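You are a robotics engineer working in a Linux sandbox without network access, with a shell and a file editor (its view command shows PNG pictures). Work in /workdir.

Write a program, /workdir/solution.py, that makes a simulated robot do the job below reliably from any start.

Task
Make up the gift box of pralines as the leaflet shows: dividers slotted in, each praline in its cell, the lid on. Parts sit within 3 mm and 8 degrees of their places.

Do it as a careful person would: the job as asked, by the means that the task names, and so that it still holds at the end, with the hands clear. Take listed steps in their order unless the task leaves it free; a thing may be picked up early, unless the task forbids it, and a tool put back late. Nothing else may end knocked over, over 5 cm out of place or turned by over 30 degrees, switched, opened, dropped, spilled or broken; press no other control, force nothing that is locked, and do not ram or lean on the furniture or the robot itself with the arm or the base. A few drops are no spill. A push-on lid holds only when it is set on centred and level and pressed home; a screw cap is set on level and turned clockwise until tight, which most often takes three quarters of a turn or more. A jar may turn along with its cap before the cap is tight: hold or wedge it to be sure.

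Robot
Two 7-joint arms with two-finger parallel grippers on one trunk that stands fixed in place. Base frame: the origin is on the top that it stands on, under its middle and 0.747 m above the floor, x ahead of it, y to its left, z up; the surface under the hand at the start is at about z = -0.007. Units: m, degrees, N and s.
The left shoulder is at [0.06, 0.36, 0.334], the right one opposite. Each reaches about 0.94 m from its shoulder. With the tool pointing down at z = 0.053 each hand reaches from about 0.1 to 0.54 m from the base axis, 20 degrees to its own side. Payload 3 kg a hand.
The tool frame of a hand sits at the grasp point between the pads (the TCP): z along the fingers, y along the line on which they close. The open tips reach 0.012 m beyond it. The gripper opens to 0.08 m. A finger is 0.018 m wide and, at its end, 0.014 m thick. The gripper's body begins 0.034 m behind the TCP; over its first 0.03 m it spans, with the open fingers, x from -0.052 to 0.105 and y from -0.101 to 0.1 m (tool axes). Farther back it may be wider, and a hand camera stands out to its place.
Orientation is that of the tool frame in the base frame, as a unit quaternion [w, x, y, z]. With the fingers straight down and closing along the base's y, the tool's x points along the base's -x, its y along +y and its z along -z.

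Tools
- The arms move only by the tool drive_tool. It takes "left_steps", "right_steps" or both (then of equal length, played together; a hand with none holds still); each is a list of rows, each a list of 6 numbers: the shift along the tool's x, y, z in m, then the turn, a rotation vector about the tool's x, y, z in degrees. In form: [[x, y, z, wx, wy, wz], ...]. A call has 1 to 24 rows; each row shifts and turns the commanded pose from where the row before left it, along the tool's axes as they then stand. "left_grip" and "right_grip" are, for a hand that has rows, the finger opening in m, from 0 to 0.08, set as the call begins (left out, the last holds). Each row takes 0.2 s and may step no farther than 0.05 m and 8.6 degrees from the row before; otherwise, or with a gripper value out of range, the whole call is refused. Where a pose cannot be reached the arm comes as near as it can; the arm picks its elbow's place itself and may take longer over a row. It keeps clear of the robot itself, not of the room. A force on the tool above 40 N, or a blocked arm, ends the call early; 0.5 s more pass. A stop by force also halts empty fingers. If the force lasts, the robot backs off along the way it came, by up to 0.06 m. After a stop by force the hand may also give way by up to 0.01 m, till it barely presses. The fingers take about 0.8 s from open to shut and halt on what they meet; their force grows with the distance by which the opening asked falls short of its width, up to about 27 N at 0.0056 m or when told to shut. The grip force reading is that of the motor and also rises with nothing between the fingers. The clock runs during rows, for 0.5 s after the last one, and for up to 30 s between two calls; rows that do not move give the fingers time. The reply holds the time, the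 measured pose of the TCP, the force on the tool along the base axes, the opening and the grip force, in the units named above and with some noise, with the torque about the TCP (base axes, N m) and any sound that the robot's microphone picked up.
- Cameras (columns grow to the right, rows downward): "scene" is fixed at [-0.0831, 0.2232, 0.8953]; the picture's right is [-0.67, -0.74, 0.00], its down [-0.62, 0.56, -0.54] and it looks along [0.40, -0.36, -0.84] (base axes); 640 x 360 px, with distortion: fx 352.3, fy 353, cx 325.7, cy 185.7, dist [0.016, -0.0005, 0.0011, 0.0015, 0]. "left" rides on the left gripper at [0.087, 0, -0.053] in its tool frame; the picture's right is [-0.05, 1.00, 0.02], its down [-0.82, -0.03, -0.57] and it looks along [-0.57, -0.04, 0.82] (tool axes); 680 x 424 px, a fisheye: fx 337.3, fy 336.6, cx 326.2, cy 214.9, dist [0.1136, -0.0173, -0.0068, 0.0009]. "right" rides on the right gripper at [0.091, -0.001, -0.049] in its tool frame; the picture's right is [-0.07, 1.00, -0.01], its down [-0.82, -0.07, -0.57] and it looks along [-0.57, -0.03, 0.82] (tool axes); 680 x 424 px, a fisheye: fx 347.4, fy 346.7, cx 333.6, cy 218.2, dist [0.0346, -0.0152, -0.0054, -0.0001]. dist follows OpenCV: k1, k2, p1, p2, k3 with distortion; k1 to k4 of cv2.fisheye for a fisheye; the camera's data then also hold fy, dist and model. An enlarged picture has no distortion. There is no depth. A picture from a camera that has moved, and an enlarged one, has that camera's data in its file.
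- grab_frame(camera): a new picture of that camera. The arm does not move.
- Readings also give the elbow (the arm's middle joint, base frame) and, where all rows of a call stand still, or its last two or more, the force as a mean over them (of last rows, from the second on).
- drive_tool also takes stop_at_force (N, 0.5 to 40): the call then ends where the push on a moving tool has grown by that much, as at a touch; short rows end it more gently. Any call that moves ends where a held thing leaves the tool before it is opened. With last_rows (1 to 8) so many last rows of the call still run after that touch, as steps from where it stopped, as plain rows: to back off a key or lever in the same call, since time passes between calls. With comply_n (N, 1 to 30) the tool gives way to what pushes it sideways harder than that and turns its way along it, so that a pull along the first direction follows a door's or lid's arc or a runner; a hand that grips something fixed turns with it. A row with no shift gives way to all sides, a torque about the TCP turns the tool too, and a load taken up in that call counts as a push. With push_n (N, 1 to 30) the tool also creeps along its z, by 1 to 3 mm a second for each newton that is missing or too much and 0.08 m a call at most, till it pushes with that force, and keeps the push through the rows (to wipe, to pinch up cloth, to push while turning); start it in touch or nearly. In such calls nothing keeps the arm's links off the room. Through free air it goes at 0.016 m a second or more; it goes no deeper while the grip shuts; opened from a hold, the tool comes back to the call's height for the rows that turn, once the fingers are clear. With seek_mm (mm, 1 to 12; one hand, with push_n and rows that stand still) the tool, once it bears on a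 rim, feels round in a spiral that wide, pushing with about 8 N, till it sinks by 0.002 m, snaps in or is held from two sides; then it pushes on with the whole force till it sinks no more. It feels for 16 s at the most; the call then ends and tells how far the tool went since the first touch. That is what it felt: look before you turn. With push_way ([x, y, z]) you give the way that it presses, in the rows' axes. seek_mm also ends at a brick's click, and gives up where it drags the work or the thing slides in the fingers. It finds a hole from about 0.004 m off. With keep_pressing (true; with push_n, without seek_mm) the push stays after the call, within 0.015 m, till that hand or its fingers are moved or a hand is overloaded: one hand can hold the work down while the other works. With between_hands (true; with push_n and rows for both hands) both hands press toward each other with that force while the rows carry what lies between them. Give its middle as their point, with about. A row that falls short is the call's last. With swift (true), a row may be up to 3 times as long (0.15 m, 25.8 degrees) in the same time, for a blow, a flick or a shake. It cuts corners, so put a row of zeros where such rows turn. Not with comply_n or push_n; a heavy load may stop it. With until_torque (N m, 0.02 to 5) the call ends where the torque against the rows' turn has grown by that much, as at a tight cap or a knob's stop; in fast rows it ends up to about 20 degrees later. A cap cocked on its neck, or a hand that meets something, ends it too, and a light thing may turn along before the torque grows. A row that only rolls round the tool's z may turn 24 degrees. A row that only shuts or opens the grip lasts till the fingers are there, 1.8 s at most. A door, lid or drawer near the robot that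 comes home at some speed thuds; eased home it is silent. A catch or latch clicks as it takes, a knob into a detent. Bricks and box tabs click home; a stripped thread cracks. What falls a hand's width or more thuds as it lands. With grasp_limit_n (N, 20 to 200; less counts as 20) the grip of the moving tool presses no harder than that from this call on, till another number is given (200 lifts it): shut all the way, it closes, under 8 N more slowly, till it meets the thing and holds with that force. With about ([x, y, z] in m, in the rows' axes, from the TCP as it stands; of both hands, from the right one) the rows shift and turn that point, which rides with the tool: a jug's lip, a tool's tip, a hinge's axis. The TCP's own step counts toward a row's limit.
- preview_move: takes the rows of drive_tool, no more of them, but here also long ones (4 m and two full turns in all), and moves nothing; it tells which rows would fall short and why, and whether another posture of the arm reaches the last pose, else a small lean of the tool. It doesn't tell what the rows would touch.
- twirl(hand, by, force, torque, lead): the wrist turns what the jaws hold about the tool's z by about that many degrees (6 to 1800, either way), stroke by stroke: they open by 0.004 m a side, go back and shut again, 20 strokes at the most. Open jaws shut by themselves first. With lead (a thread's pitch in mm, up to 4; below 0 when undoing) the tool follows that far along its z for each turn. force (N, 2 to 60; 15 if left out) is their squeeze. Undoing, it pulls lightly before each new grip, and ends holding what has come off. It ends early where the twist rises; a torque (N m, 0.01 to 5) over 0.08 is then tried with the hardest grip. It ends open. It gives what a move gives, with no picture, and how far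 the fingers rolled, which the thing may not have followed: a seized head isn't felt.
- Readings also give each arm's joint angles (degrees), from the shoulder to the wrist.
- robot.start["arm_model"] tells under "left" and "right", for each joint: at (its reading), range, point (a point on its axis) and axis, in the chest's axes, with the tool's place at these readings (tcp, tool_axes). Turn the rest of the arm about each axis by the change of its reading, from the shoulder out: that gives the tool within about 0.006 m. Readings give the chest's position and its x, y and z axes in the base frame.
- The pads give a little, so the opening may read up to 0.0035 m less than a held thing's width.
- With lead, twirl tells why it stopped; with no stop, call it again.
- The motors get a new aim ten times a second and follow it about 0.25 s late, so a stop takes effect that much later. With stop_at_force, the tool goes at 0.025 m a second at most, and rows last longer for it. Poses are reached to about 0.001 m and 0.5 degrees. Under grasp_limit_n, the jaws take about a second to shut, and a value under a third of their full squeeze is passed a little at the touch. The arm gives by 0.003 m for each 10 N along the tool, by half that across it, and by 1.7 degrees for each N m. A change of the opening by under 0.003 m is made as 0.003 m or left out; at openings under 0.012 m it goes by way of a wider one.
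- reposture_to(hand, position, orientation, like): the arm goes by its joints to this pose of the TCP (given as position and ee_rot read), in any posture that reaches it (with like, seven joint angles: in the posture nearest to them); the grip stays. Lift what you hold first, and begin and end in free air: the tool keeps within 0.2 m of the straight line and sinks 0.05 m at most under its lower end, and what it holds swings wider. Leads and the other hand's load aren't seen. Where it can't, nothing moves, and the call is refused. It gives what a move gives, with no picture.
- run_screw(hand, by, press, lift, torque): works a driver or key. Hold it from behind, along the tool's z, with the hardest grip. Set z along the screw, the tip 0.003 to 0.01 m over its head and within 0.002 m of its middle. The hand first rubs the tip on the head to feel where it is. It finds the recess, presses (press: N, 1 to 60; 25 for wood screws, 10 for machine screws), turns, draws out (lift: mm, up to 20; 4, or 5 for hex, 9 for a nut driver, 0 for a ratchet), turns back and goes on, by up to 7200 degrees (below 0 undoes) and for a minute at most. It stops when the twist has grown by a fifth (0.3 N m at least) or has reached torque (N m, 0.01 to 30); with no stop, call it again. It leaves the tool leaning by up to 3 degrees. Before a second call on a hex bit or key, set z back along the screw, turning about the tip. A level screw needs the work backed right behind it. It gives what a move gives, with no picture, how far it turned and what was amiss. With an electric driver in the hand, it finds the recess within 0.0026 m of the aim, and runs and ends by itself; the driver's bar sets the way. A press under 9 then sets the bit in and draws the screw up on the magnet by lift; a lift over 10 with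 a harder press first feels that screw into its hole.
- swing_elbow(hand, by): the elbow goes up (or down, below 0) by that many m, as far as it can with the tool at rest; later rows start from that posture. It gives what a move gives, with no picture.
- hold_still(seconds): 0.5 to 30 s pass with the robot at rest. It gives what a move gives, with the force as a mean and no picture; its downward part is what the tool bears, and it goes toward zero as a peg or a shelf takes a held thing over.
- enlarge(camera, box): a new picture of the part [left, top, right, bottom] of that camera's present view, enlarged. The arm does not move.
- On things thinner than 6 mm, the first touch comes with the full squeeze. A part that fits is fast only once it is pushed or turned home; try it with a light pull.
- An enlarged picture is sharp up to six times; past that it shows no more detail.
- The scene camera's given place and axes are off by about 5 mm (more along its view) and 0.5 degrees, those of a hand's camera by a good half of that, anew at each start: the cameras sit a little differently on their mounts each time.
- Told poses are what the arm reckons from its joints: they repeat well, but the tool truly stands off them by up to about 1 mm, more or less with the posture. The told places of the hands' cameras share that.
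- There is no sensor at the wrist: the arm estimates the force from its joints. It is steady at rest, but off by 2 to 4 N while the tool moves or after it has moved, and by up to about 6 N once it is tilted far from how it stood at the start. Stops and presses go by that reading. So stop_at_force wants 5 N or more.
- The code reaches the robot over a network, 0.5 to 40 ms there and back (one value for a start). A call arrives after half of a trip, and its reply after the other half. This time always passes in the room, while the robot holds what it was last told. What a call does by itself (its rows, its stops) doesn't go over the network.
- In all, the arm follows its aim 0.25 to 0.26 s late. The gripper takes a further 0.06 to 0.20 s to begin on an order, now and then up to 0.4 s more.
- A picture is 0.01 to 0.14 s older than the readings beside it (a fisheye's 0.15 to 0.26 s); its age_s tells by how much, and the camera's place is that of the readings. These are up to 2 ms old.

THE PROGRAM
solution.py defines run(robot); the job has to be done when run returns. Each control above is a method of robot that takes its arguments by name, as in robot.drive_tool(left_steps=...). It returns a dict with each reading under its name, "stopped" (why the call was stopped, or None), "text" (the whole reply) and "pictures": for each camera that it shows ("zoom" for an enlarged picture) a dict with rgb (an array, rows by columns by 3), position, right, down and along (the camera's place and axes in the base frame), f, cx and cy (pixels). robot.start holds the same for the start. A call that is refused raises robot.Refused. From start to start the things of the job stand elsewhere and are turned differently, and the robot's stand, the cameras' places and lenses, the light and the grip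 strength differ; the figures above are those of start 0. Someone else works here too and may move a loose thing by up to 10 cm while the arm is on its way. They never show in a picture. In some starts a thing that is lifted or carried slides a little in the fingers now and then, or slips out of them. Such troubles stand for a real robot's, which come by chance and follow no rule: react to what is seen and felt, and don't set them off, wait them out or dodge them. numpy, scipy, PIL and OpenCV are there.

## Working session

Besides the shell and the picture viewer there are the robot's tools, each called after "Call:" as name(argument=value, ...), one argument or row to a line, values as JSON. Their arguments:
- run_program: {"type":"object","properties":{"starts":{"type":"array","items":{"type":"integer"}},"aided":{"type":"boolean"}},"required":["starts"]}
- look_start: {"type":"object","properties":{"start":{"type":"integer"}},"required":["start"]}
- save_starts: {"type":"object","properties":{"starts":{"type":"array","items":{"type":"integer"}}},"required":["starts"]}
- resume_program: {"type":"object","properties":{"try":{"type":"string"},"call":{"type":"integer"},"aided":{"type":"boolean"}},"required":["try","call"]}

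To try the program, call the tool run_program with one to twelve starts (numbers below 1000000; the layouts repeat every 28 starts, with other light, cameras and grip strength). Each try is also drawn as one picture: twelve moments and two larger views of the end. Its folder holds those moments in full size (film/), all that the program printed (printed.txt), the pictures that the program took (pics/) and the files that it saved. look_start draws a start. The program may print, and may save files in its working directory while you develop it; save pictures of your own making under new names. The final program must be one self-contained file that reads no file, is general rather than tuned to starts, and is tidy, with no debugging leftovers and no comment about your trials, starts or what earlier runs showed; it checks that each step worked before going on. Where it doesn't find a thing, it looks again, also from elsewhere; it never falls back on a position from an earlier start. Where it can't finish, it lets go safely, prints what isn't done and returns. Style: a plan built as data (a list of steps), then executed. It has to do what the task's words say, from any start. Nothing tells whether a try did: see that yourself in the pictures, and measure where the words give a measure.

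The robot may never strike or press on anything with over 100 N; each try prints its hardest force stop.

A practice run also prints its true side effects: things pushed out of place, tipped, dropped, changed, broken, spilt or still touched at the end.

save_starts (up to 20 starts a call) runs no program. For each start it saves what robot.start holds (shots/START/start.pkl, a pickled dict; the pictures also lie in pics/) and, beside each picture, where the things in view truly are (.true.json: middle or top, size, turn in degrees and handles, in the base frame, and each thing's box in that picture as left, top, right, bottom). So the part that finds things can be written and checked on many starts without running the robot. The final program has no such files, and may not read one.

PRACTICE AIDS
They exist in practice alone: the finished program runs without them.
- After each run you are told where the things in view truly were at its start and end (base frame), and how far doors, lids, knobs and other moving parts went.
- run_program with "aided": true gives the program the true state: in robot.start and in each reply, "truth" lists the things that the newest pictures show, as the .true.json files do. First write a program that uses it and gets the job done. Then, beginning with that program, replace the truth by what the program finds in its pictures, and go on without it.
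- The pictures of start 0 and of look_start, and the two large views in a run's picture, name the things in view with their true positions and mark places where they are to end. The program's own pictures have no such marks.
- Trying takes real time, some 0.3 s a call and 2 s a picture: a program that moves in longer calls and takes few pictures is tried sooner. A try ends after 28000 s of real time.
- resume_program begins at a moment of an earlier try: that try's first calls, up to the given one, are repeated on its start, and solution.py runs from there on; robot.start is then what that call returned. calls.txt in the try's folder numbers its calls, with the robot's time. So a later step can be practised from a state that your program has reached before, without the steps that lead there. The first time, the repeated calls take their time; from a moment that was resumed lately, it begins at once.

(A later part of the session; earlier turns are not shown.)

Call:
run_program(
  starts=[122,123,124,125,126,127,128,129,130],
  aided=true,
)

```text
start 122: the program ran to its end; ended at 12 s after 18 calls; force stops 0; side effects: none; picture: runs/007_start122/film.png
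truly, at the start (base frame, m): long praline box middle [0.268, 0.12, -0.001], turned -74.0 degrees; long gold divider middle [0.311, 0.505, 0.005], turned -67.0 degrees; short gold divider middle [0.218, 0.547, 0.005], turned -67.0 degrees; short gold divider middle [0.233, 0.512, 0.005], turned -67.0 degrees; short gold divider middle [0.247, 0.478, 0.005], turned -67.0 degrees; short gold divider middle [0.261, 0.444, 0.005], turned -67.0 degrees; short gold divider middle [0.275, 0.409, 0.005], turned -67.0 degrees; dark praline middle [0.286, -0.161, 0.008], turned -15.0 degrees; white praline middle [0.308, -0.102, 0.008], turned -54.0 degrees; cherry praline middle [0.213, -0.189, 0.008], turned -82.0 degrees; pistachio praline middle [0.245, -0.271, 0.008], turned -128.0 degrees; milk praline middle [0.249, -0.141, 0.008], turned -166.0 degrees; orange praline middle [0.166, -0.147, 0.008], turned -70.0 degrees; dark praline middle [0.172, -0.065, 0.008], turned -155.0 degrees; white praline middle [0.24, -0.088, 0.008], turned -120.0 degrees; cherry praline middle [0.149, -0.251, 0.008], turned 171.0 degrees
truly, at the end (base frame, m): long praline box middle [0.268, 0.12, -0.001], turned -74.0 degrees; long gold divider middle [0.311, 0.505, 0.005], turned -67.0 degrees; short gold divider middle [0.218, 0.547, 0.005], turned -67.0 degrees; short gold divider middle [0.233, 0.512, 0.005], turned -67.0 degrees; short gold divider middle [0.247, 0.478, 0.005], turned -67.0 degrees; short gold divider middle [0.261, 0.444, 0.005], turned -67.0 degrees; short gold divider middle [0.275, 0.409, 0.005], turned -67.0 degrees; dark praline middle [0.286, -0.161, 0.008], turned -15.0 degrees; white praline middle [0.308, -0.102, 0.008], turned -54.0 degrees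; cherry praline middle [0.213, -0.189, 0.008], turned -82.0 degrees; pistachio praline middle [0.245, -0.271, 0.008], turned -128.0 degrees; milk praline middle [0.249, -0.141, 0.008], turned -166.0 degrees; orange praline middle [0.166, -0.147, 0.008], turned -70.0 degrees; dark praline middle [0.172, -0.065, 0.008], turned -155.0 degrees; white praline middle [0.24, -0.088, 0.008], turned -120.0 degrees; cherry praline middle [0.149, -0.251, 0.008], turned 171.0 degrees

start 123: the program ran to its end; ended at 13 s after 18 calls; force stops 0; side effects: none; picture: runs/007_start123/film.png
truly, at the start (base frame, m): long praline box middle [0.298, 0.142, 0.007], turned -21.0 degrees; long gold divider middle [0.345, 0.361, 0.013], turned -136.0 degrees; short gold divider middle [0.35, 0.465, 0.013], turned -136.0 degrees; short gold divider middle [0.323, 0.438, 0.013], turned -136.0 degrees; short gold divider middle [0.296, 0.412, 0.013], turned -136.0 degrees; short gold divider middle [0.269, 0.386, 0.013], turned -136.0 degrees; short gold divider middle [0.242, 0.36, 0.013], turned -136.0 degrees; dark praline middle [0.308, -0.151, 0.016], turned 152.0 degrees; white praline middle [0.282, -0.269, 0.016], turned 76.0 degrees; cherry praline middle [0.368, -0.24, 0.016], turned 91.0 degrees; pistachio praline middle [0.341, -0.105, 0.016], turned -37.0 degrees; milk praline middle [0.38, -0.278, 0.016], turned -105.0 degrees; orange praline middle [0.383, -0.088, 0.016], turned -60.0 degrees; dark praline middle [0.432, -0.187, 0.016], turned 31.0 degrees; white praline middle [0.432, -0.278, 0.016], turned 173.0 degrees; cherry praline middle [0.411, -0.221, 0.016], turned -64.0 degrees
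truly, at the end (base frame, m): long praline box middle [0.298, 0.142, 0.007], turned -21.0 degrees; long gold divider middle [0.345, 0.361, 0.013], turned -136.0 degrees; short gold divider middle [0.35, 0.465, 0.013], turned -136.0 degrees; short gold divider middle [0.323, 0.438, 0.013], turned -136.0 degrees; short gold divider middle [0.296, 0.412, 0.013], turned -136.0 degrees; short gold divider middle [0.269, 0.386, 0.013], turned -136.0 degrees; short gold divider middle [0.242, 0.36, 0.013], turned -136.0 degrees; dark praline middle [0.308, -0.151, 0.016], turned 152.0 degrees; white praline middle [0.282, -0.269, 0.016], turned 76.0 degrees; cherry praline middle [0.368, -0.24, 0.016], turned 91.0 degrees; pistachio praline middle [0.341, -0.105, 0.016], turned -37.0 degrees; milk praline middle [0.38, -0.278, 0.016], turned -105.0 degrees; orange praline middle [0.383, -0.088, 0.016], turned -60.0 degrees; dark praline middle [0.432, -0.187, 0.016], turned 31.0 degrees; white praline middle [0.432, -0.278, 0.016], turned 173.0 degrees; cherry praline middle [0.411, -0.221, 0.016], turned -64.0 degrees

start 124: the program ran to its end; ended at 13 s after 18 calls; force stops 0; side effects: none; picture: runs/007_start124/film.png
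truly, at the start (base frame, m): long praline box middle [0.276, 0.016, 0.007], turned 21.0 degrees; long gold divider middle [0.345, 0.243, 0.013], turned -94.0 degrees; short gold divider middle [0.28, 0.324, 0.013], turned -94.0 degrees; short gold divider middle [0.277, 0.286, 0.013], turned -94.0 degrees; short gold divider middle [0.274, 0.248, 0.013], turned -94.0 degrees; short gold divider middle [0.271, 0.211, 0.013], turned -94.0 degrees; short gold divider middle [0.268, 0.173, 0.013], turned -94.0 degrees; dark praline middle [0.333, -0.308, 0.015], turned -132.0 degrees; white praline middle [0.41, -0.279, 0.015], turned 2.0 degrees; cherry praline middle [0.368, -0.358, 0.015], turned 9.0 degrees; pistachio praline middle [0.313, -0.236, 0.015], turned 79.0 degrees; milk praline middle [0.368, -0.249, 0.015], turned -53.0 degrees; orange praline middle [0.402, -0.319, 0.015], turned -12.0 degrees; dark praline middle [0.428, -0.368, 0.015], turned 70.0 degrees; white praline middle [0.313, -0.191, 0.015], turned -140.0 degrees; cherry praline middle [0.29, -0.303, 0.015], turned -18.0 degrees
truly, at the end (base frame, m): long praline box middle [0.276, 0.016, 0.007], turned 21.0 degrees; long gold divider middle [0.345, 0.243, 0.013], turned -94.0 degrees; short gold divider middle [0.28, 0.324, 0.013], turned -94.0 degrees; short gold divider middle [0.277, 0.286, 0.013], turned -94.0 degrees; short gold divider middle [0.274, 0.248, 0.013], turned -94.0 degrees; short gold divider middle [0.271, 0.211, 0.013], turned -94.0 degrees; short gold divider middle [0.268, 0.173, 0.013], turned -94.0 degrees; dark praline middle [0.333, -0.308, 0.015], turned -132.0 degrees; white praline middle [0.41, -0.279, 0.015], turned 2.0 degrees; cherry praline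 middle [0.368, -0.358, 0.015], turned 9.0 degrees; pistachio praline middle [0.313, -0.236, 0.015], turned 79.0 degrees; milk praline middle [0.368, -0.249, 0.015], turned -53.0 degrees; orange praline middle [0.402, -0.319, 0.015], turned -12.0 degrees; dark praline middle [0.428, -0.368, 0.015], turned 70.0 degrees; white praline middle [0.313, -0.191, 0.015], turned -140.0 degrees; cherry praline middle [0.29, -0.303, 0.015], turned -18.0 degrees

start 125: the program ran to its end; ended at 12 s after 18 calls; force stops 0; side effects: none; picture: runs/007_start125/film.png
truly, at the start (base frame, m): long praline box middle [0.218, 0.16, 0.007], turned -48.0 degrees; long gold divider middle [0.465, 0.434, 0.012], turned -100.0 degrees; short gold divider middle [0.41, 0.519, 0.012], turned -100.0 degrees; short gold divider middle [0.403, 0.483, 0.012], turned -100.0 degrees; short gold divider middle [0.397, 0.446, 0.012], turned -100.0 degrees; short gold divider middle [0.39, 0.41, 0.012], turned -100.0 degrees; short gold divider middle [0.384, 0.374, 0.012], turned -100.0 degrees; dark praline middle [0.174, -0.203, 0.015], turned -36.0 degrees; white praline middle [0.063, -0.163, 0.015], turned 123.0 degrees; cherry praline middle [0.147, -0.238, 0.015], turned -123.0 degrees; pistachio praline middle [0.238, -0.074, 0.015], turned -16.0 degrees; milk praline middle [0.105, -0.166, 0.015], turned -7.0 degrees; orange praline middle [0.084, -0.086, 0.015], turned -137.0 degrees; dark praline middle [0.14, -0.127, 0.015], turned -38.0 degrees; white praline middle [0.167, -0.075, 0.015], turned -155.0 degrees; cherry praline middle [0.049, -0.214, 0.015], turned 20.0 degrees
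truly, at the end (base frame, m): long praline box middle [0.218, 0.16, 0.007], turned -48.0 degrees; long gold divider middle [0.465, 0.434, 0.012], turned -100.0 degrees; short gold divider middle [0.41, 0.519, 0.012], turned -100.0 degrees; short gold divider middle [0.403, 0.483, 0.012], turned -100.0 degrees; short gold divider middle [0.397, 0.446, 0.012], turned -100.0 degrees; short gold divider middle [0.39, 0.41, 0.012], turned -100.0 degrees; short gold divider middle [0.384, 0.374, 0.012], turned -100.0 degrees; dark praline middle [0.174, -0.203, 0.015], turned -36.0 degrees; white praline middle [0.063, -0.163, 0.015], turned 123.0 degrees; cherry praline middle [0.147, -0.238, 0.015], turned -123.0 degrees; pistachio praline middle [0.238, -0.074, 0.015], turned -16.0 degrees; milk praline middle [0.105, -0.166, 0.015], turned -7.0 degrees; orange praline middle [0.084, -0.086, 0.015], turned -137.0 degrees; dark praline middle [0.14, -0.127, 0.015], turned -38.0 degrees; white praline middle [0.167, -0.075, 0.015], turned -155.0 degrees; cherry praline middle [0.049, -0.214, 0.015], turned 20.0 degrees

start 126: the program ran to its end; ended at 12 s after 18 calls; force stops 0; side effects: none; picture: runs/007_start126/film.png
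truly, at the start (base frame, m): long praline box middle [0.21, 0.112, 0.005], turned -2.0 degrees; long gold divider middle [0.359, 0.311, 0.01], turned -125.0 degrees; short gold divider middle [0.344, 0.412, 0.01], turned -125.0 degrees; short gold divider middle [0.322, 0.382, 0.01], turned -125.0 degrees; short gold divider middle [0.301, 0.351, 0.01], turned -125.0 degrees; short gold divider middle [0.28, 0.32, 0.01], turned -125.0 degrees; short gold divider middle [0.258, 0.289, 0.01], turned -125.0 degrees; dark praline middle [0.269, -0.289, 0.013], turned 135.0 degrees; white praline middle [0.28, -0.186, 0.013], turned -54.0 degrees; cherry praline middle [0.388, -0.266, 0.013], turned 150.0 degrees; pistachio praline middle [0.352, -0.31, 0.013], turned 115.0 degrees; milk praline middle [0.304, -0.127, 0.013], turned 27.0 degrees; orange praline middle [0.344, -0.188, 0.013], turned 160.0 degrees; dark praline middle [0.228, -0.295, 0.013], turned -175.0 degrees; white praline middle [0.228, -0.223, 0.013], turned -97.0 degrees; cherry praline middle [0.396, -0.215, 0.013], turned -89.0 degrees
truly, at the end (base frame, m): long praline box middle [0.21, 0.112, 0.005], turned -2.0 degrees; long gold divider middle [0.359, 0.311, 0.01], turned -125.0 degrees; short gold divider middle [0.344, 0.412, 0.01], turned -125.0 degrees; short gold divider middle [0.322, 0.382, 0.01], turned -125.0 degrees; short gold divider middle [0.301, 0.351, 0.01], turned -125.0 degrees; short gold divider middle [0.28, 0.32, 0.01], turned -125.0 degrees; short gold divider middle [0.258, 0.289, 0.01], turned -125.0 degrees; dark praline middle [0.269, -0.289, 0.013], turned 135.0 degrees; white praline middle [0.28, -0.186, 0.013], turned -54.0 degrees; cherry praline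 middle [0.388, -0.266, 0.013], turned 150.0 degrees; pistachio praline middle [0.352, -0.31, 0.013], turned 115.0 degrees; milk praline middle [0.304, -0.127, 0.013], turned 27.0 degrees; orange praline middle [0.344, -0.188, 0.013], turned 160.0 degrees; dark praline middle [0.228, -0.295, 0.013], turned -175.0 degrees; white praline middle [0.228, -0.223, 0.013], turned -97.0 degrees; cherry praline middle [0.396, -0.215, 0.013], turned -89.0 degrees

start 127: the program ran to its end; ended at 12 s after 18 calls; force stops 0; side effects: none; picture: runs/007_start127/film.png
truly, at the start (base frame, m): long praline box middle [0.272, 0.216, -0.001], turned 161.0 degrees; long gold divider middle [0.293, 0.467, 0.005], turned -108.0 degrees; short gold divider middle [0.249, 0.562, 0.005], turned -108.0 degrees; short gold divider middle [0.237, 0.526, 0.005], turned -108.0 degrees; short gold divider middle [0.225, 0.489, 0.005], turned -108.0 degrees; short gold divider middle [0.213, 0.453, 0.005], turned -108.0 degrees; short gold divider middle [0.201, 0.417, 0.005], turned -108.0 degrees; dark praline middle [0.278, -0.087, 0.008], turned 27.0 degrees; white praline middle [0.141, -0.114, 0.008], turned -44.0 degrees; cherry praline middle [0.256, -0.158, 0.008], turned -123.0 degrees; pistachio praline middle [0.175, -0.035, 0.008], turned 108.0 degrees; milk praline middle [0.214, -0.042, 0.008], turned -6.0 degrees; orange praline middle [0.151, -0.22, 0.008], turned -119.0 degrees; dark praline middle [0.202, -0.162, 0.008], turned 73.0 degrees; white praline middle [0.222, -0.204, 0.008], turned -136.0 degrees; cherry praline middle [0.283, -0.026, 0.008], turned -65.0 degrees
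truly, at the end (base frame, m): long praline box middle [0.272, 0.216, -0.001], turned 161.0 degrees; long gold divider middle [0.293, 0.467, 0.005], turned -108.0 degrees; short gold divider middle [0.249, 0.562, 0.005], turned -108.0 degrees; short gold divider middle [0.237, 0.526, 0.005], turned -108.0 degrees; short gold divider middle [0.225, 0.489, 0.005], turned -108.0 degrees; short gold divider middle [0.213, 0.453, 0.005], turned -108.0 degrees; short gold divider middle [0.201, 0.417, 0.005], turned -108.0 degrees; dark praline middle [0.278, -0.087, 0.008], turned 27.0 degrees; white praline middle [0.141, -0.114, 0.008], turned -44.0 degrees; cherry praline middle [0.256, -0.158, 0.008], turned -123.0 degrees; pistachio praline middle [0.175, -0.035, 0.008], turned 108.0 degrees; milk praline middle [0.214, -0.042, 0.008], turned -6.0 degrees; orange praline middle [0.151, -0.22, 0.008], turned -119.0 degrees; dark praline middle [0.202, -0.162, 0.008], turned 73.0 degrees; white praline middle [0.222, -0.204, 0.008], turned -136.0 degrees; cherry praline middle [0.283, -0.026, 0.008], turned -65.0 degrees

start 128: the program ran to its end; ended at 14 s after 18 calls; force stops 0; side effects: none; picture: runs/007_start128/film.png
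truly, at the start (base frame, m): long praline box middle [0.322, -0.199, 0.004], turned -129.0 degrees; long gold divider middle [0.249, 0.109, 0.01], turned -109.0 degrees; short gold divider middle [0.205, 0.207, 0.009], turned -109.0 degrees; short gold divider middle [0.192, 0.17, 0.009], turned -109.0 degrees; short gold divider middle [0.18, 0.132, 0.009], turned -109.0 degrees; short gold divider middle [0.167, 0.095, 0.009], turned -109.0 degrees; short gold divider middle [0.155, 0.058, 0.009], turned -109.0 degrees; dark praline middle [0.318, -0.443, 0.012], turned 36.0 degrees; white praline middle [0.428, -0.551, 0.012], turned -132.0 degrees; cherry praline middle [0.318, -0.572, 0.012], turned 70.0 degrees; pistachio praline middle [0.285, -0.468, 0.012], turned 109.0 degrees; milk praline middle [0.371, -0.46, 0.012], turned -120.0 degrees; orange praline middle [0.333, -0.495, 0.012], turned -65.0 degrees; dark praline middle [0.369, -0.544, 0.012], turned 27.0 degrees; white praline middle [0.423, -0.595, 0.012], turned 38.0 degrees; cherry praline middle [0.408, -0.488, 0.012], turned -50.0 degrees
truly, at the end (base frame, m): long praline box middle [0.322, -0.199, 0.004], turned -129.0 degrees; long gold divider middle [0.249, 0.109, 0.01], turned -109.0 degrees; short gold divider middle [0.205, 0.207, 0.009], turned -109.0 degrees; short gold divider middle [0.192, 0.17, 0.009], turned -109.0 degrees; short gold divider middle [0.18, 0.132, 0.009], turned -109.0 degrees; short gold divider middle [0.167, 0.095, 0.009], turned -109.0 degrees; short gold divider middle [0.155, 0.058, 0.009], turned -109.0 degrees; dark praline middle [0.318, -0.443, 0.012], turned 36.0 degrees; white praline middle [0.428, -0.551, 0.012], turned -132.0 degrees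; cherry praline middle [0.318, -0.572, 0.012], turned 70.0 degrees; pistachio praline middle [0.285, -0.468, 0.012], turned 109.0 degrees; milk praline middle [0.371, -0.46, 0.012], turned -120.0 degrees; orange praline middle [0.333, -0.495, 0.012], turned -65.0 degrees; dark praline middle [0.369, -0.544, 0.012], turned 27.0 degrees; white praline middle [0.423, -0.595, 0.012], turned 38.0 degrees; cherry praline middle [0.408, -0.488, 0.012], turned -50.0 degrees

start 129: the program ran to its end; ended at 13 s after 18 calls; force stops 0; side effects: none; picture: runs/007_start129/film.png
truly, at the start (base frame, m): long praline box middle [0.349, -0.084, -0.001], turned -2.0 degrees; long gold divider middle [0.289, 0.222, 0.004], turned -100.0 degrees; short gold divider middle [0.233, 0.307, 0.004], turned -100.0 degrees; short gold divider middle [0.227, 0.271, 0.004], turned -100.0 degrees; short gold divider middle [0.221, 0.234, 0.004], turned -100.0 degrees; short gold divider middle [0.214, 0.197, 0.004], turned -100.0 degrees; short gold divider middle [0.208, 0.161, 0.004], turned -100.0 degrees; dark praline middle [0.373, -0.344, 0.006], turned 51.0 degrees; white praline middle [0.458, -0.452, 0.006], turned -22.0 degrees; cherry praline middle [0.393, -0.437, 0.006], turned 1.0 degrees; pistachio praline middle [0.432, -0.363, 0.006], turned -22.0 degrees; milk praline middle [0.42, -0.407, 0.006], turned 177.0 degrees; orange praline middle [0.48, -0.391, 0.006], turned -172.0 degrees; dark praline middle [0.352, -0.29, 0.006], turned 80.0 degrees; white praline middle [0.333, -0.341, 0.006], turned 161.0 degrees; cherry praline middle [0.399, -0.303, 0.006], turned -174.0 degrees
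truly, at the end (base frame, m): long praline box middle [0.349, -0.084, -0.001], turned -2.0 degrees; long gold divider middle [0.289, 0.222, 0.004], turned -100.0 degrees; short gold divider middle [0.233, 0.307, 0.004], turned -100.0 degrees; short gold divider middle [0.227, 0.271, 0.004], turned -100.0 degrees; short gold divider middle [0.221, 0.234, 0.004], turned -100.0 degrees; short gold divider middle [0.214, 0.197, 0.004], turned -100.0 degrees; short gold divider middle [0.208, 0.161, 0.004], turned -100.0 degrees; dark praline middle [0.373, -0.344, 0.006], turned 51.0 degrees; white praline middle [0.458, -0.452, 0.006], turned -22.0 degrees; cherry praline middle [0.393, -0.437, 0.006], turned 1.0 degrees; pistachio praline middle [0.432, -0.363, 0.006], turned -22.0 degrees; milk praline middle [0.42, -0.407, 0.006], turned 177.0 degrees; orange praline middle [0.48, -0.391, 0.006], turned -172.0 degrees; dark praline middle [0.352, -0.29, 0.006], turned 80.0 degrees; white praline middle [0.333, -0.341, 0.006], turned 161.0 degrees; cherry praline middle [0.399, -0.303, 0.006], turned -174.0 degrees

start 130: the program ran to its end; ended at 13 s after 18 calls; force stops 0; side effects: none; picture: runs/007_start130/film.png
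truly, at the start (base frame, m): long praline box middle [0.181, -0.101, 0.001], turned -2.0 degrees; long gold divider middle [0.23, 0.172, 0.007], turned -88.0 degrees; short gold divider middle [0.154, 0.248, 0.007], turned -88.0 degrees; short gold divider middle [0.155, 0.209, 0.007], turned -88.0 degrees; short gold divider middle [0.157, 0.17, 0.007], turned -88.0 degrees; short gold divider middle [0.158, 0.131, 0.007], turned -88.0 degrees; short gold divider middle [0.16, 0.092, 0.007], turned -88.0 degrees; dark praline middle [0.403, -0.231, 0.009], turned 1.0 degrees; white praline middle [0.331, -0.294, 0.009], turned -51.0 degrees; cherry praline middle [0.444, -0.403, 0.009], turned 36.0 degrees; pistachio praline middle [0.35, -0.231, 0.009], turned -126.0 degrees; milk praline middle [0.465, -0.364, 0.009], turned 1.0 degrees; orange praline middle [0.372, -0.311, 0.009], turned -172.0 degrees; dark praline middle [0.451, -0.317, 0.009], turned 6.0 degrees; white praline middle [0.333, -0.348, 0.009], turned 3.0 degrees; cherry praline middle [0.414, -0.351, 0.009], turned 138.0 degrees
truly, at the end (base frame, m): long praline box middle [0.181, -0.101, 0.001], turned -2.0 degrees; long gold divider middle [0.23, 0.172, 0.007], turned -88.0 degrees; short gold divider middle [0.154, 0.248, 0.007], turned -88.0 degrees; short gold divider middle [0.155, 0.209, 0.007], turned -88.0 degrees; short gold divider middle [0.157, 0.17, 0.007], turned -88.0 degrees; short gold divider middle [0.158, 0.131, 0.007], turned -88.0 degrees; short gold divider middle [0.16, 0.092, 0.007], turned -88.0 degrees; dark praline middle [0.403, -0.231, 0.009], turned 1.0 degrees; white praline middle [0.331, -0.294, 0.009], turned -51.0 degrees; cherry praline middle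 [0.444, -0.403, 0.009], turned 36.0 degrees; pistachio praline middle [0.35, -0.231, 0.009], turned -126.0 degrees; milk praline middle [0.465, -0.364, 0.009], turned 1.0 degrees; orange praline middle [0.372, -0.311, 0.009], turned -172.0 degrees; dark praline middle [0.451, -0.317, 0.009], turned 6.0 degrees; white praline middle [0.333, -0.348, 0.009], turned 3.0 degrees; cherry praline middle [0.414, -0.351, 0.009], turned 138.0 degrees
```

Call:
run_program(
  starts=[131,132,133,134,135,136,137,138,139],
  aided=true,
)

```text
start 131: the program ran to its end; ended at 13 s after 18 calls; force stops 0; side effects: none; picture: runs/008_start131/film.png
truly, at the start (base frame, m): long praline box middle [0.341, 0.014, 0.003], turned 166.0 degrees; long gold divider middle [0.296, 0.304, 0.009], turned -68.0 degrees; short gold divider middle [0.203, 0.347, 0.009], turned -68.0 degrees; short gold divider middle [0.217, 0.313, 0.009], turned -68.0 degrees; short gold divider middle [0.231, 0.278, 0.009], turned -68.0 degrees; short gold divider middle [0.245, 0.243, 0.009], turned -68.0 degrees; short gold divider middle [0.259, 0.208, 0.009], turned -68.0 degrees; dark praline middle [0.332, -0.274, 0.012], turned -123.0 degrees; white praline middle [0.324, -0.452, 0.012], turned 84.0 degrees; cherry praline middle [0.314, -0.329, 0.012], turned 126.0 degrees; pistachio praline middle [0.246, -0.407, 0.012], turned -101.0 degrees; milk praline middle [0.343, -0.378, 0.012], turned -178.0 degrees; orange praline middle [0.256, -0.359, 0.012], turned -64.0 degrees; dark praline middle [0.263, -0.448, 0.012], turned -116.0 degrees; white praline middle [0.308, -0.407, 0.012], turned 96.0 degrees; cherry praline middle [0.377, -0.309, 0.012],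 turned -22.0 degrees
truly, at the end (base frame, m): long praline box middle [0.341, 0.014, 0.003], turned 166.0 degrees; long gold divider middle [0.296, 0.304, 0.009], turned -68.0 degrees; short gold divider middle [0.203, 0.347, 0.009], turned -68.0 degrees; short gold divider middle [0.217, 0.313, 0.009], turned -68.0 degrees; short gold divider middle [0.231, 0.278, 0.009], turned -68.0 degrees; short gold divider middle [0.245, 0.243, 0.009], turned -68.0 degrees; short gold divider middle [0.259, 0.208, 0.009], turned -68.0 degrees; dark praline middle [0.332, -0.274, 0.012], turned -123.0 degrees; white praline middle [0.324, -0.452, 0.012], turned 84.0 degrees; cherry praline middle [0.314, -0.329, 0.012], turned 126.0 degrees; pistachio praline middle [0.246, -0.407, 0.012], turned -101.0 degrees; milk praline middle [0.343, -0.378, 0.012], turned -178.0 degrees; orange praline middle [0.256, -0.359, 0.012], turned -64.0 degrees; dark praline middle [0.263, -0.448, 0.012], turned -116.0 degrees; white praline middle [0.308, -0.407, 0.012], turned 96.0 degrees; cherry praline middle [0.377, -0.309, 0.012], turned -22.0 degrees

start 132: the program ran to its end; ended at 12 s after 18 calls; force stops 0; side effects: none; picture: runs/008_start132/film.png
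truly, at the start (base frame, m): long praline box middle [0.22, -0.052, 0.002], turned 12.0 degrees; long gold divider middle [0.286, 0.235, 0.007], turned -93.0 degrees; short gold divider middle [0.22, 0.312, 0.007], turned -93.0 degrees; short gold divider middle [0.218, 0.275, 0.007], turned -93.0 degrees; short gold divider middle [0.217, 0.238, 0.007], turned -93.0 degrees; short gold divider middle [0.215, 0.202, 0.007], turned -93.0 degrees; short gold divider middle [0.213, 0.165, 0.007], turned -93.0 degrees; dark praline middle [0.413, -0.491, 0.01], turned -132.0 degrees; white praline middle [0.41, -0.386, 0.01], turned -5.0 degrees; cherry praline middle [0.429, -0.338, 0.01], turned -133.0 degrees; pistachio praline middle [0.362, -0.514, 0.01], turned 26.0 degrees; milk praline middle [0.488, -0.417, 0.01], turned 137.0 degrees; orange praline middle [0.476, -0.322, 0.01], turned -89.0 degrees; dark praline middle [0.37, -0.456, 0.01], turned 105.0 degrees; white praline middle [0.348, -0.397, 0.01], turned -42.0 degrees; cherry praline middle [0.441, -0.417, 0.01], turned -44.0 degrees
truly, at the end (base frame, m): long praline box middle [0.22, -0.052, 0.002], turned 12.0 degrees; long gold divider middle [0.286, 0.235, 0.007], turned -93.0 degrees; short gold divider middle [0.22, 0.312, 0.007], turned -93.0 degrees; short gold divider middle [0.218, 0.275, 0.007], turned -93.0 degrees; short gold divider middle [0.217, 0.238, 0.007], turned -93.0 degrees; short gold divider middle [0.215, 0.202, 0.007], turned -93.0 degrees; short gold divider middle [0.213, 0.165, 0.007], turned -93.0 degrees; dark praline middle [0.413, -0.491, 0.01], turned -132.0 degrees; white praline middle [0.41, -0.386, 0.01], turned -5.0 degrees; cherry praline middle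 [0.429, -0.338, 0.01], turned -133.0 degrees; pistachio praline middle [0.362, -0.514, 0.01], turned 26.0 degrees; milk praline middle [0.488, -0.417, 0.01], turned 137.0 degrees; orange praline middle [0.476, -0.322, 0.01], turned -89.0 degrees; dark praline middle [0.37, -0.456, 0.01], turned 105.0 degrees; white praline middle [0.348, -0.397, 0.01], turned -42.0 degrees; cherry praline middle [0.441, -0.417, 0.01], turned -44.0 degrees

start 133: the program ran to its end; ended at 12 s after 18 calls; force stops 0; side effects: none; picture: runs/008_start133/film.png
truly, at the start (base frame, m): long praline box middle [0.282, -0.099, 0.001], turned 20.0 degrees; long gold divider middle [0.286, 0.205, 0.007], turned -59.0 degrees; short gold divider middle [0.181, 0.234, 0.007], turned -59.0 degrees; short gold divider middle [0.202, 0.2, 0.007], turned -59.0 degrees; short gold divider middle [0.222, 0.166, 0.007], turned -59.0 degrees; short gold divider middle [0.243, 0.132, 0.007], turned -59.0 degrees; short gold divider middle [0.263, 0.098, 0.007], turned -59.0 degrees; dark praline middle [0.276, -0.381, 0.009], turned -111.0 degrees; white praline middle [0.298, -0.426, 0.009], turned 142.0 degrees; cherry praline middle [0.216, -0.396, 0.009], turned -72.0 degrees; pistachio praline middle [0.356, -0.403, 0.009], turned -139.0 degrees; milk praline middle [0.216, -0.324, 0.009], turned -58.0 degrees; orange praline middle [0.247, -0.443, 0.009], turned 98.0 degrees; dark praline middle [0.361, -0.46, 0.009], turned 52.0 degrees; white praline middle [0.259, -0.306, 0.009], turned -78.0 degrees; cherry praline middle [0.26, -0.486, 0.009], turned -56.0 degrees
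truly, at the end (base frame, m): long praline box middle [0.282, -0.099, 0.001], turned 20.0 degrees; long gold divider middle [0.286, 0.205, 0.007], turned -59.0 degrees; short gold divider middle [0.181, 0.234, 0.007], turned -59.0 degrees; short gold divider middle [0.202, 0.2, 0.007], turned -59.0 degrees; short gold divider middle [0.222, 0.166, 0.007], turned -59.0 degrees; short gold divider middle [0.243, 0.132, 0.007], turned -59.0 degrees; short gold divider middle [0.263, 0.098, 0.007], turned -59.0 degrees; dark praline middle [0.276, -0.381, 0.009], turned -111.0 degrees; white praline middle [0.298, -0.426, 0.009], turned 142.0 degrees; cherry praline middle [0.216, -0.396, 0.009], turned -72.0 degrees; pistachio praline middle [0.356, -0.403, 0.009], turned -139.0 degrees; milk praline middle [0.216, -0.324, 0.009], turned -58.0 degrees; orange praline middle [0.247, -0.443, 0.009], turned 98.0 degrees; dark praline middle [0.361, -0.46, 0.009], turned 52.0 degrees; white praline middle [0.259, -0.306, 0.009], turned -78.0 degrees; cherry praline middle [0.26, -0.486, 0.009], turned -56.0 degrees

start 134: the program ran to its end; ended at 13 s after 18 calls; force stops 0; side effects: none; picture: runs/008_start134/film.png
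truly, at the start (base frame, m): long praline box middle [0.249, -0.193, 0.005], turned -124.0 degrees; long gold divider middle [0.244, 0.128, 0.011], turned -97.0 degrees; short gold divider middle [0.183, 0.21, 0.011], turned -97.0 degrees; short gold divider middle [0.179, 0.173, 0.011], turned -97.0 degrees; short gold divider middle [0.175, 0.136, 0.011], turned -97.0 degrees; short gold divider middle [0.171, 0.099, 0.011], turned -97.0 degrees; short gold divider middle [0.166, 0.062, 0.011], turned -97.0 degrees; dark praline middle [0.242, -0.441, 0.013], turned -45.0 degrees; white praline middle [0.266, -0.537, 0.013], turned -126.0 degrees; cherry praline middle [0.332, -0.505, 0.013], turned -161.0 degrees; pistachio praline middle [0.21, -0.574, 0.013], turned 15.0 degrees; milk praline middle [0.342, -0.561, 0.013], turned -138.0 degrees; orange praline middle [0.294, -0.416, 0.013], turned -146.0 degrees; dark praline middle [0.206, -0.485, 0.013], turned 22.0 degrees; white praline middle [0.252, -0.597, 0.013], turned -145.0 degrees; cherry praline middle [0.301, -0.564, 0.013], turned -107.0 degrees
truly, at the end (base frame, m): long praline box middle [0.249, -0.193, 0.005], turned -124.0 degrees; long gold divider middle [0.244, 0.128, 0.011], turned -97.0 degrees; short gold divider middle [0.183, 0.21, 0.011], turned -97.0 degrees; short gold divider middle [0.179, 0.173, 0.011], turned -97.0 degrees; short gold divider middle [0.175, 0.136, 0.011], turned -97.0 degrees; short gold divider middle [0.171, 0.099, 0.011], turned -97.0 degrees; short gold divider middle [0.166, 0.062, 0.011], turned -97.0 degrees; dark praline middle [0.242, -0.441, 0.013], turned -45.0 degrees; white praline middle [0.266, -0.537, 0.013], turned -126.0 degrees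; cherry praline middle [0.332, -0.505, 0.013], turned -161.0 degrees; pistachio praline middle [0.21, -0.574, 0.013], turned 15.0 degrees; milk praline middle [0.342, -0.561, 0.013], turned -138.0 degrees; orange praline middle [0.294, -0.416, 0.013], turned -146.0 degrees; dark praline middle [0.206, -0.485, 0.013], turned 22.0 degrees; white praline middle [0.252, -0.597, 0.013], turned -145.0 degrees; cherry praline middle [0.301, -0.564, 0.013], turned -107.0 degrees

start 135: the program ran to its end; ended at 13 s after 18 calls; force stops 0; side effects: none; picture: runs/008_start135/film.png
truly, at the start (base frame, m): long praline box middle [0.359, -0.111, 0.006], turned 58.0 degrees; long gold divider middle [0.271, 0.193, 0.012], turned -61.0 degrees; short gold divider middle [0.169, 0.227, 0.012], turned -61.0 degrees; short gold divider middle [0.188, 0.193, 0.012], turned -61.0 degrees; short gold divider middle [0.206, 0.158, 0.012], turned -61.0 degrees; short gold divider middle [0.225, 0.123, 0.012], turned -61.0 degrees; short gold divider middle [0.244, 0.089, 0.012], turned -61.0 degrees; dark praline middle [0.406, -0.477, 0.014], turned 43.0 degrees; white praline middle [0.527, -0.355, 0.014], turned 21.0 degrees; cherry praline middle [0.406, -0.327, 0.014], turned 71.0 degrees; pistachio praline middle [0.512, -0.289, 0.014], turned 84.0 degrees; milk praline middle [0.47, -0.287, 0.014], turned -56.0 degrees; orange praline middle [0.461, -0.329, 0.014], turned 115.0 degrees; dark praline middle [0.431, -0.273, 0.014], turned 111.0 degrees; white praline middle [0.53, -0.465, 0.014], turned -52.0 degrees; cherry praline middle [0.451, -0.387, 0.014], turned -136.0 degrees
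truly, at the end (base frame, m): long praline box middle [0.359, -0.111, 0.006], turned 58.0 degrees; long gold divider middle [0.271, 0.193, 0.012], turned -61.0 degrees; short gold divider middle [0.169, 0.227, 0.012], turned -61.0 degrees; short gold divider middle [0.188, 0.193, 0.012], turned -61.0 degrees; short gold divider middle [0.206, 0.158, 0.012], turned -61.0 degrees; short gold divider middle [0.225, 0.123, 0.012], turned -61.0 degrees; short gold divider middle [0.244, 0.089, 0.012], turned -61.0 degrees; dark praline middle [0.406, -0.477, 0.014], turned 43.0 degrees; white praline middle [0.527, -0.355, 0.014], turned 21.0 degrees; cherry praline middle [0.406, -0.327, 0.014], turned 71.0 degrees; pistachio praline middle [0.512, -0.289, 0.014], turned 84.0 degrees; milk praline middle [0.47, -0.287, 0.014], turned -56.0 degrees; orange praline middle [0.461, -0.329, 0.014], turned 115.0 degrees; dark praline middle [0.431, -0.273, 0.014], turned 111.0 degrees; white praline middle [0.53, -0.465, 0.014], turned -52.0 degrees; cherry praline middle [0.451, -0.387, 0.014], turned -136.0 degrees

start 136: the program ran to its end; ended at 14 s after 18 calls; force stops 0; side effects: none; picture: runs/008_start136/film.png
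truly, at the start (base frame, m): long praline box middle [0.333, -0.199, 0.004], turned 4.0 degrees; long gold divider middle [0.238, 0.11, 0.01], turned -98.0 degrees; short gold divider middle [0.175, 0.199, 0.01], turned -98.0 degrees; short gold divider middle [0.17, 0.16, 0.01], turned -98.0 degrees; short gold divider middle [0.165, 0.12, 0.01], turned -98.0 degrees; short gold divider middle [0.159, 0.081, 0.01], turned -98.0 degrees; short gold divider middle [0.154, 0.042, 0.01], turned -98.0 degrees; dark praline middle [0.334, -0.536, 0.013], turned -32.0 degrees; white praline middle [0.305, -0.567, 0.013], turned 179.0 degrees; cherry praline middle [0.305, -0.417, 0.013], turned -44.0 degrees; pistachio praline middle [0.284, -0.459, 0.013], turned -8.0 degrees; milk praline middle [0.351, -0.624, 0.013], turned 18.0 degrees; orange praline middle [0.296, -0.504, 0.013], turned -89.0 degrees; dark praline middle [0.399, -0.512, 0.013], turned -147.0 degrees; white praline middle [0.244, -0.585, 0.013], turned 9.0 degrees; cherry praline middle [0.343, -0.486, 0.013], turned 129.0 degrees
truly, at the end (base frame, m): long praline box middle [0.333, -0.199, 0.004], turned 4.0 degrees; long gold divider middle [0.238, 0.11, 0.01], turned -98.0 degrees; short gold divider middle [0.175, 0.199, 0.01], turned -98.0 degrees; short gold divider middle [0.17, 0.16, 0.01], turned -98.0 degrees; short gold divider middle [0.165, 0.12, 0.01], turned -98.0 degrees; short gold divider middle [0.159, 0.081, 0.01], turned -98.0 degrees; short gold divider middle [0.154, 0.042, 0.01], turned -98.0 degrees; dark praline middle [0.334, -0.536, 0.013], turned -32.0 degrees; white praline middle [0.305, -0.567, 0.013], turned 179.0 degrees; cherry praline middle [0.305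, -0.417, 0.013], turned -44.0 degrees; pistachio praline middle [0.284, -0.459, 0.013], turned -8.0 degrees; milk praline middle [0.351, -0.624, 0.013], turned 18.0 degrees; orange praline middle [0.296, -0.504, 0.013], turned -89.0 degrees; dark praline middle [0.399, -0.512, 0.013], turned -147.0 degrees; white praline middle [0.244, -0.585, 0.013], turned 9.0 degrees; cherry praline middle [0.343, -0.486, 0.013], turned 129.0 degrees

start 137: the program ran to its end; ended at 14 s after 18 calls; force stops 0; side effects: none; picture: runs/008_start137/film.png
truly, at the start (base frame, m): long praline box middle [0.279, -0.035, 0.002], turned 53.0 degrees; short gold divider middle [0.258, 0.347, 0.008], turned -93.0 degrees; short gold divider middle [0.256, 0.309, 0.008], turned -93.0 degrees; short gold divider middle [0.255, 0.27, 0.008], turned -93.0 degrees; short gold divider middle [0.251, 0.193, 0.008], turned -93.0 degrees; dark praline middle [0.376, -0.446, 0.01], turned 64.0 degrees; white praline middle [0.391, -0.277, 0.01], turned -179.0 degrees; cherry praline middle [0.318, -0.396, 0.01], turned 23.0 degrees; pistachio praline middle [0.421, -0.451, 0.01], turned -101.0 degrees; milk praline middle [0.29, -0.352, 0.01], turned -127.0 degrees; orange praline middle [0.43, -0.39, 0.01], turned 165.0 degrees; dark praline middle [0.368, -0.337, 0.01], turned -13.0 degrees; white praline middle [0.295, -0.464, 0.01], turned 166.0 degrees; cherry praline middle [0.383, -0.393, 0.01], turned -156.0 degrees; pistachio praline middle [0.286, -0.3, 0.01], turned -151.0 degrees; milk praline middle [0.34, -0.273, 0.01], turned 49.0 degrees
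truly, at the end (base frame, m): long praline box middle [0.279, -0.035, 0.002], turned 53.0 degrees; long gold divider middle [0.327, 0.267, 0.008], turned -93.0 degrees; short gold divider middle [0.258, 0.347, 0.008], turned -93.0 degrees; short gold divider middle [0.256, 0.309, 0.008], turned -93.0 degrees; short gold divider middle [0.255, 0.27, 0.008], turned -93.0 degrees; short gold divider middle [0.253, 0.232, 0.008], turned -93.0 degrees; short gold divider middle [0.251, 0.193, 0.008], turned -93.0 degrees; dark praline middle [0.376, -0.446, 0.01], turned 64.0 degrees; white praline middle [0.391, -0.277, 0.01], turned -179.0 degrees; cherry praline middle [0.318, -0.396, 0.01], turned 23.0 degrees; pistachio praline middle [0.421, -0.451, 0.01], turned -101.0 degrees; milk praline middle [0.29, -0.352, 0.01], turned -127.0 degrees; orange praline middle [0.43, -0.39, 0.01], turned 165.0 degrees; dark praline middle [0.368, -0.337, 0.01], turned -13.0 degrees; white praline middle [0.295, -0.464, 0.01], turned 166.0 degrees; cherry praline middle [0.383, -0.393, 0.01], turned -156.0 degrees

start 138: the program ran to its end; ended at 14 s after 18 calls; force stops 0; side effects: none; picture: runs/008_start138/film.png
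truly, at the start (base frame, m): long praline box middle [0.293, -0.046, 0.002], turned -88.0 degrees; long gold divider middle [0.349, 0.239, 0.008], turned -80.0 degrees; short gold divider middle [0.265, 0.302, 0.008], turned -80.0 degrees; short gold divider middle [0.272, 0.265, 0.008], turned -80.0 degrees; short gold divider middle [0.279, 0.227, 0.008], turned -80.0 degrees; short gold divider middle [0.285, 0.189, 0.008], turned -80.0 degrees; short gold divider middle [0.292, 0.152, 0.008], turned -80.0 degrees; dark praline middle [0.284, -0.314, 0.01], turned -156.0 degrees; white praline middle [0.385, -0.433, 0.01], turned -124.0 degrees; cherry praline middle [0.316, -0.433, 0.01], turned 168.0 degrees; pistachio praline middle [0.291, -0.369, 0.01], turned 143.0 degrees; milk praline middle [0.378, -0.498, 0.01], turned 68.0 degrees; orange praline middle [0.266, -0.419, 0.01], turned -31.0 degrees; dark praline middle [0.327, -0.488, 0.01], turned 116.0 degrees; white praline middle [0.262, -0.484, 0.01], turned -117.0 degrees; cherry praline middle [0.231, -0.378, 0.01], turned -141.0 degrees
truly, at the end (base frame, m): long praline box middle [0.293, -0.046, 0.002], turned -88.0 degrees; long gold divider middle [0.349, 0.239, 0.008], turned -80.0 degrees; short gold divider middle [0.265, 0.302, 0.008], turned -80.0 degrees; short gold divider middle [0.272, 0.265, 0.008], turned -80.0 degrees; short gold divider middle [0.279, 0.227, 0.008], turned -80.0 degrees; short gold divider middle [0.285, 0.189, 0.008], turned -80.0 degrees; short gold divider middle [0.292, 0.152, 0.008], turned -80.0 degrees; dark praline middle [0.284, -0.314, 0.01], turned -156.0 degrees; white praline middle [0.385, -0.433, 0.01], turned -124.0 degrees; cherry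 praline middle [0.316, -0.433, 0.01], turned 168.0 degrees; pistachio praline middle [0.291, -0.369, 0.01], turned 143.0 degrees; milk praline middle [0.378, -0.498, 0.01], turned 68.0 degrees; orange praline middle [0.266, -0.419, 0.01], turned -31.0 degrees; dark praline middle [0.327, -0.488, 0.01], turned 116.0 degrees; white praline middle [0.262, -0.484, 0.01], turned -117.0 degrees; cherry praline middle [0.231, -0.378, 0.01], turned -141.0 degrees

start 139: the program ran to its end; ended at 12 s after 18 calls; force stops 0; side effects: none; picture: runs/008_start139/film.png
truly, at the start (base frame, m): long praline box middle [0.298, 0.109, 0.003], turned 172.0 degrees; long gold divider middle [0.452, 0.363, 0.009], turned -90.0 degrees; short gold divider middle [0.379, 0.441, 0.009], turned -90.0 degrees; short gold divider middle [0.379, 0.402, 0.009], turned -90.0 degrees; short gold divider middle [0.379, 0.363, 0.009], turned -90.0 degrees; short gold divider middle [0.379, 0.324, 0.009], turned -90.0 degrees; short gold divider middle [0.379, 0.285, 0.009], turned -90.0 degrees; dark praline middle [0.242, -0.269, 0.012], turned -172.0 degrees; white praline middle [0.361, -0.167, 0.012], turned -74.0 degrees; cherry praline middle [0.238, -0.183, 0.012], turned 15.0 degrees; pistachio praline middle [0.355, -0.347, 0.012], turned 176.0 degrees; milk praline middle [0.242, -0.223, 0.012], turned -3.0 degrees; orange praline middle [0.323, -0.24, 0.012], turned -156.0 degrees; dark praline middle [0.305, -0.17, 0.012], turned -146.0 degrees; white praline middle [0.338, -0.297, 0.012], turned 90.0 degrees; cherry praline middle [0.229, -0.342, 0.012], turned 23.0 degrees
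truly, at the end (base frame, m): long praline box middle [0.298, 0.109, 0.003], turned 172.0 degrees; long gold divider middle [0.452, 0.363, 0.009], turned -90.0 degrees; short gold divider middle [0.379, 0.441, 0.009], turned -90.0 degrees; short gold divider middle [0.379, 0.402, 0.009], turned -90.0 degrees; short gold divider middle [0.379, 0.363, 0.009], turned -90.0 degrees; short gold divider middle [0.379, 0.324, 0.009], turned -90.0 degrees; short gold divider middle [0.379, 0.285, 0.009], turned -90.0 degrees; dark praline middle [0.242, -0.269, 0.012], turned -172.0 degrees; white praline middle [0.361, -0.167, 0.012], turned -74.0 degrees; cherry praline middle [0.238, -0.183, 0.012], turned 15.0 degrees; pistachio praline middle [0.355, -0.347, 0.012], turned 176.0 degrees; milk praline middle [0.242, -0.223, 0.012], turned -3.0 degrees; orange praline middle [0.323, -0.24, 0.012], turned -156.0 degrees; dark praline middle [0.305, -0.17, 0.012], turned -146.0 degrees; white praline middle [0.338, -0.297, 0.012], turned 90.0 degrees; cherry praline middle [0.229, -0.342, 0.012], turned 23.0 degrees
```

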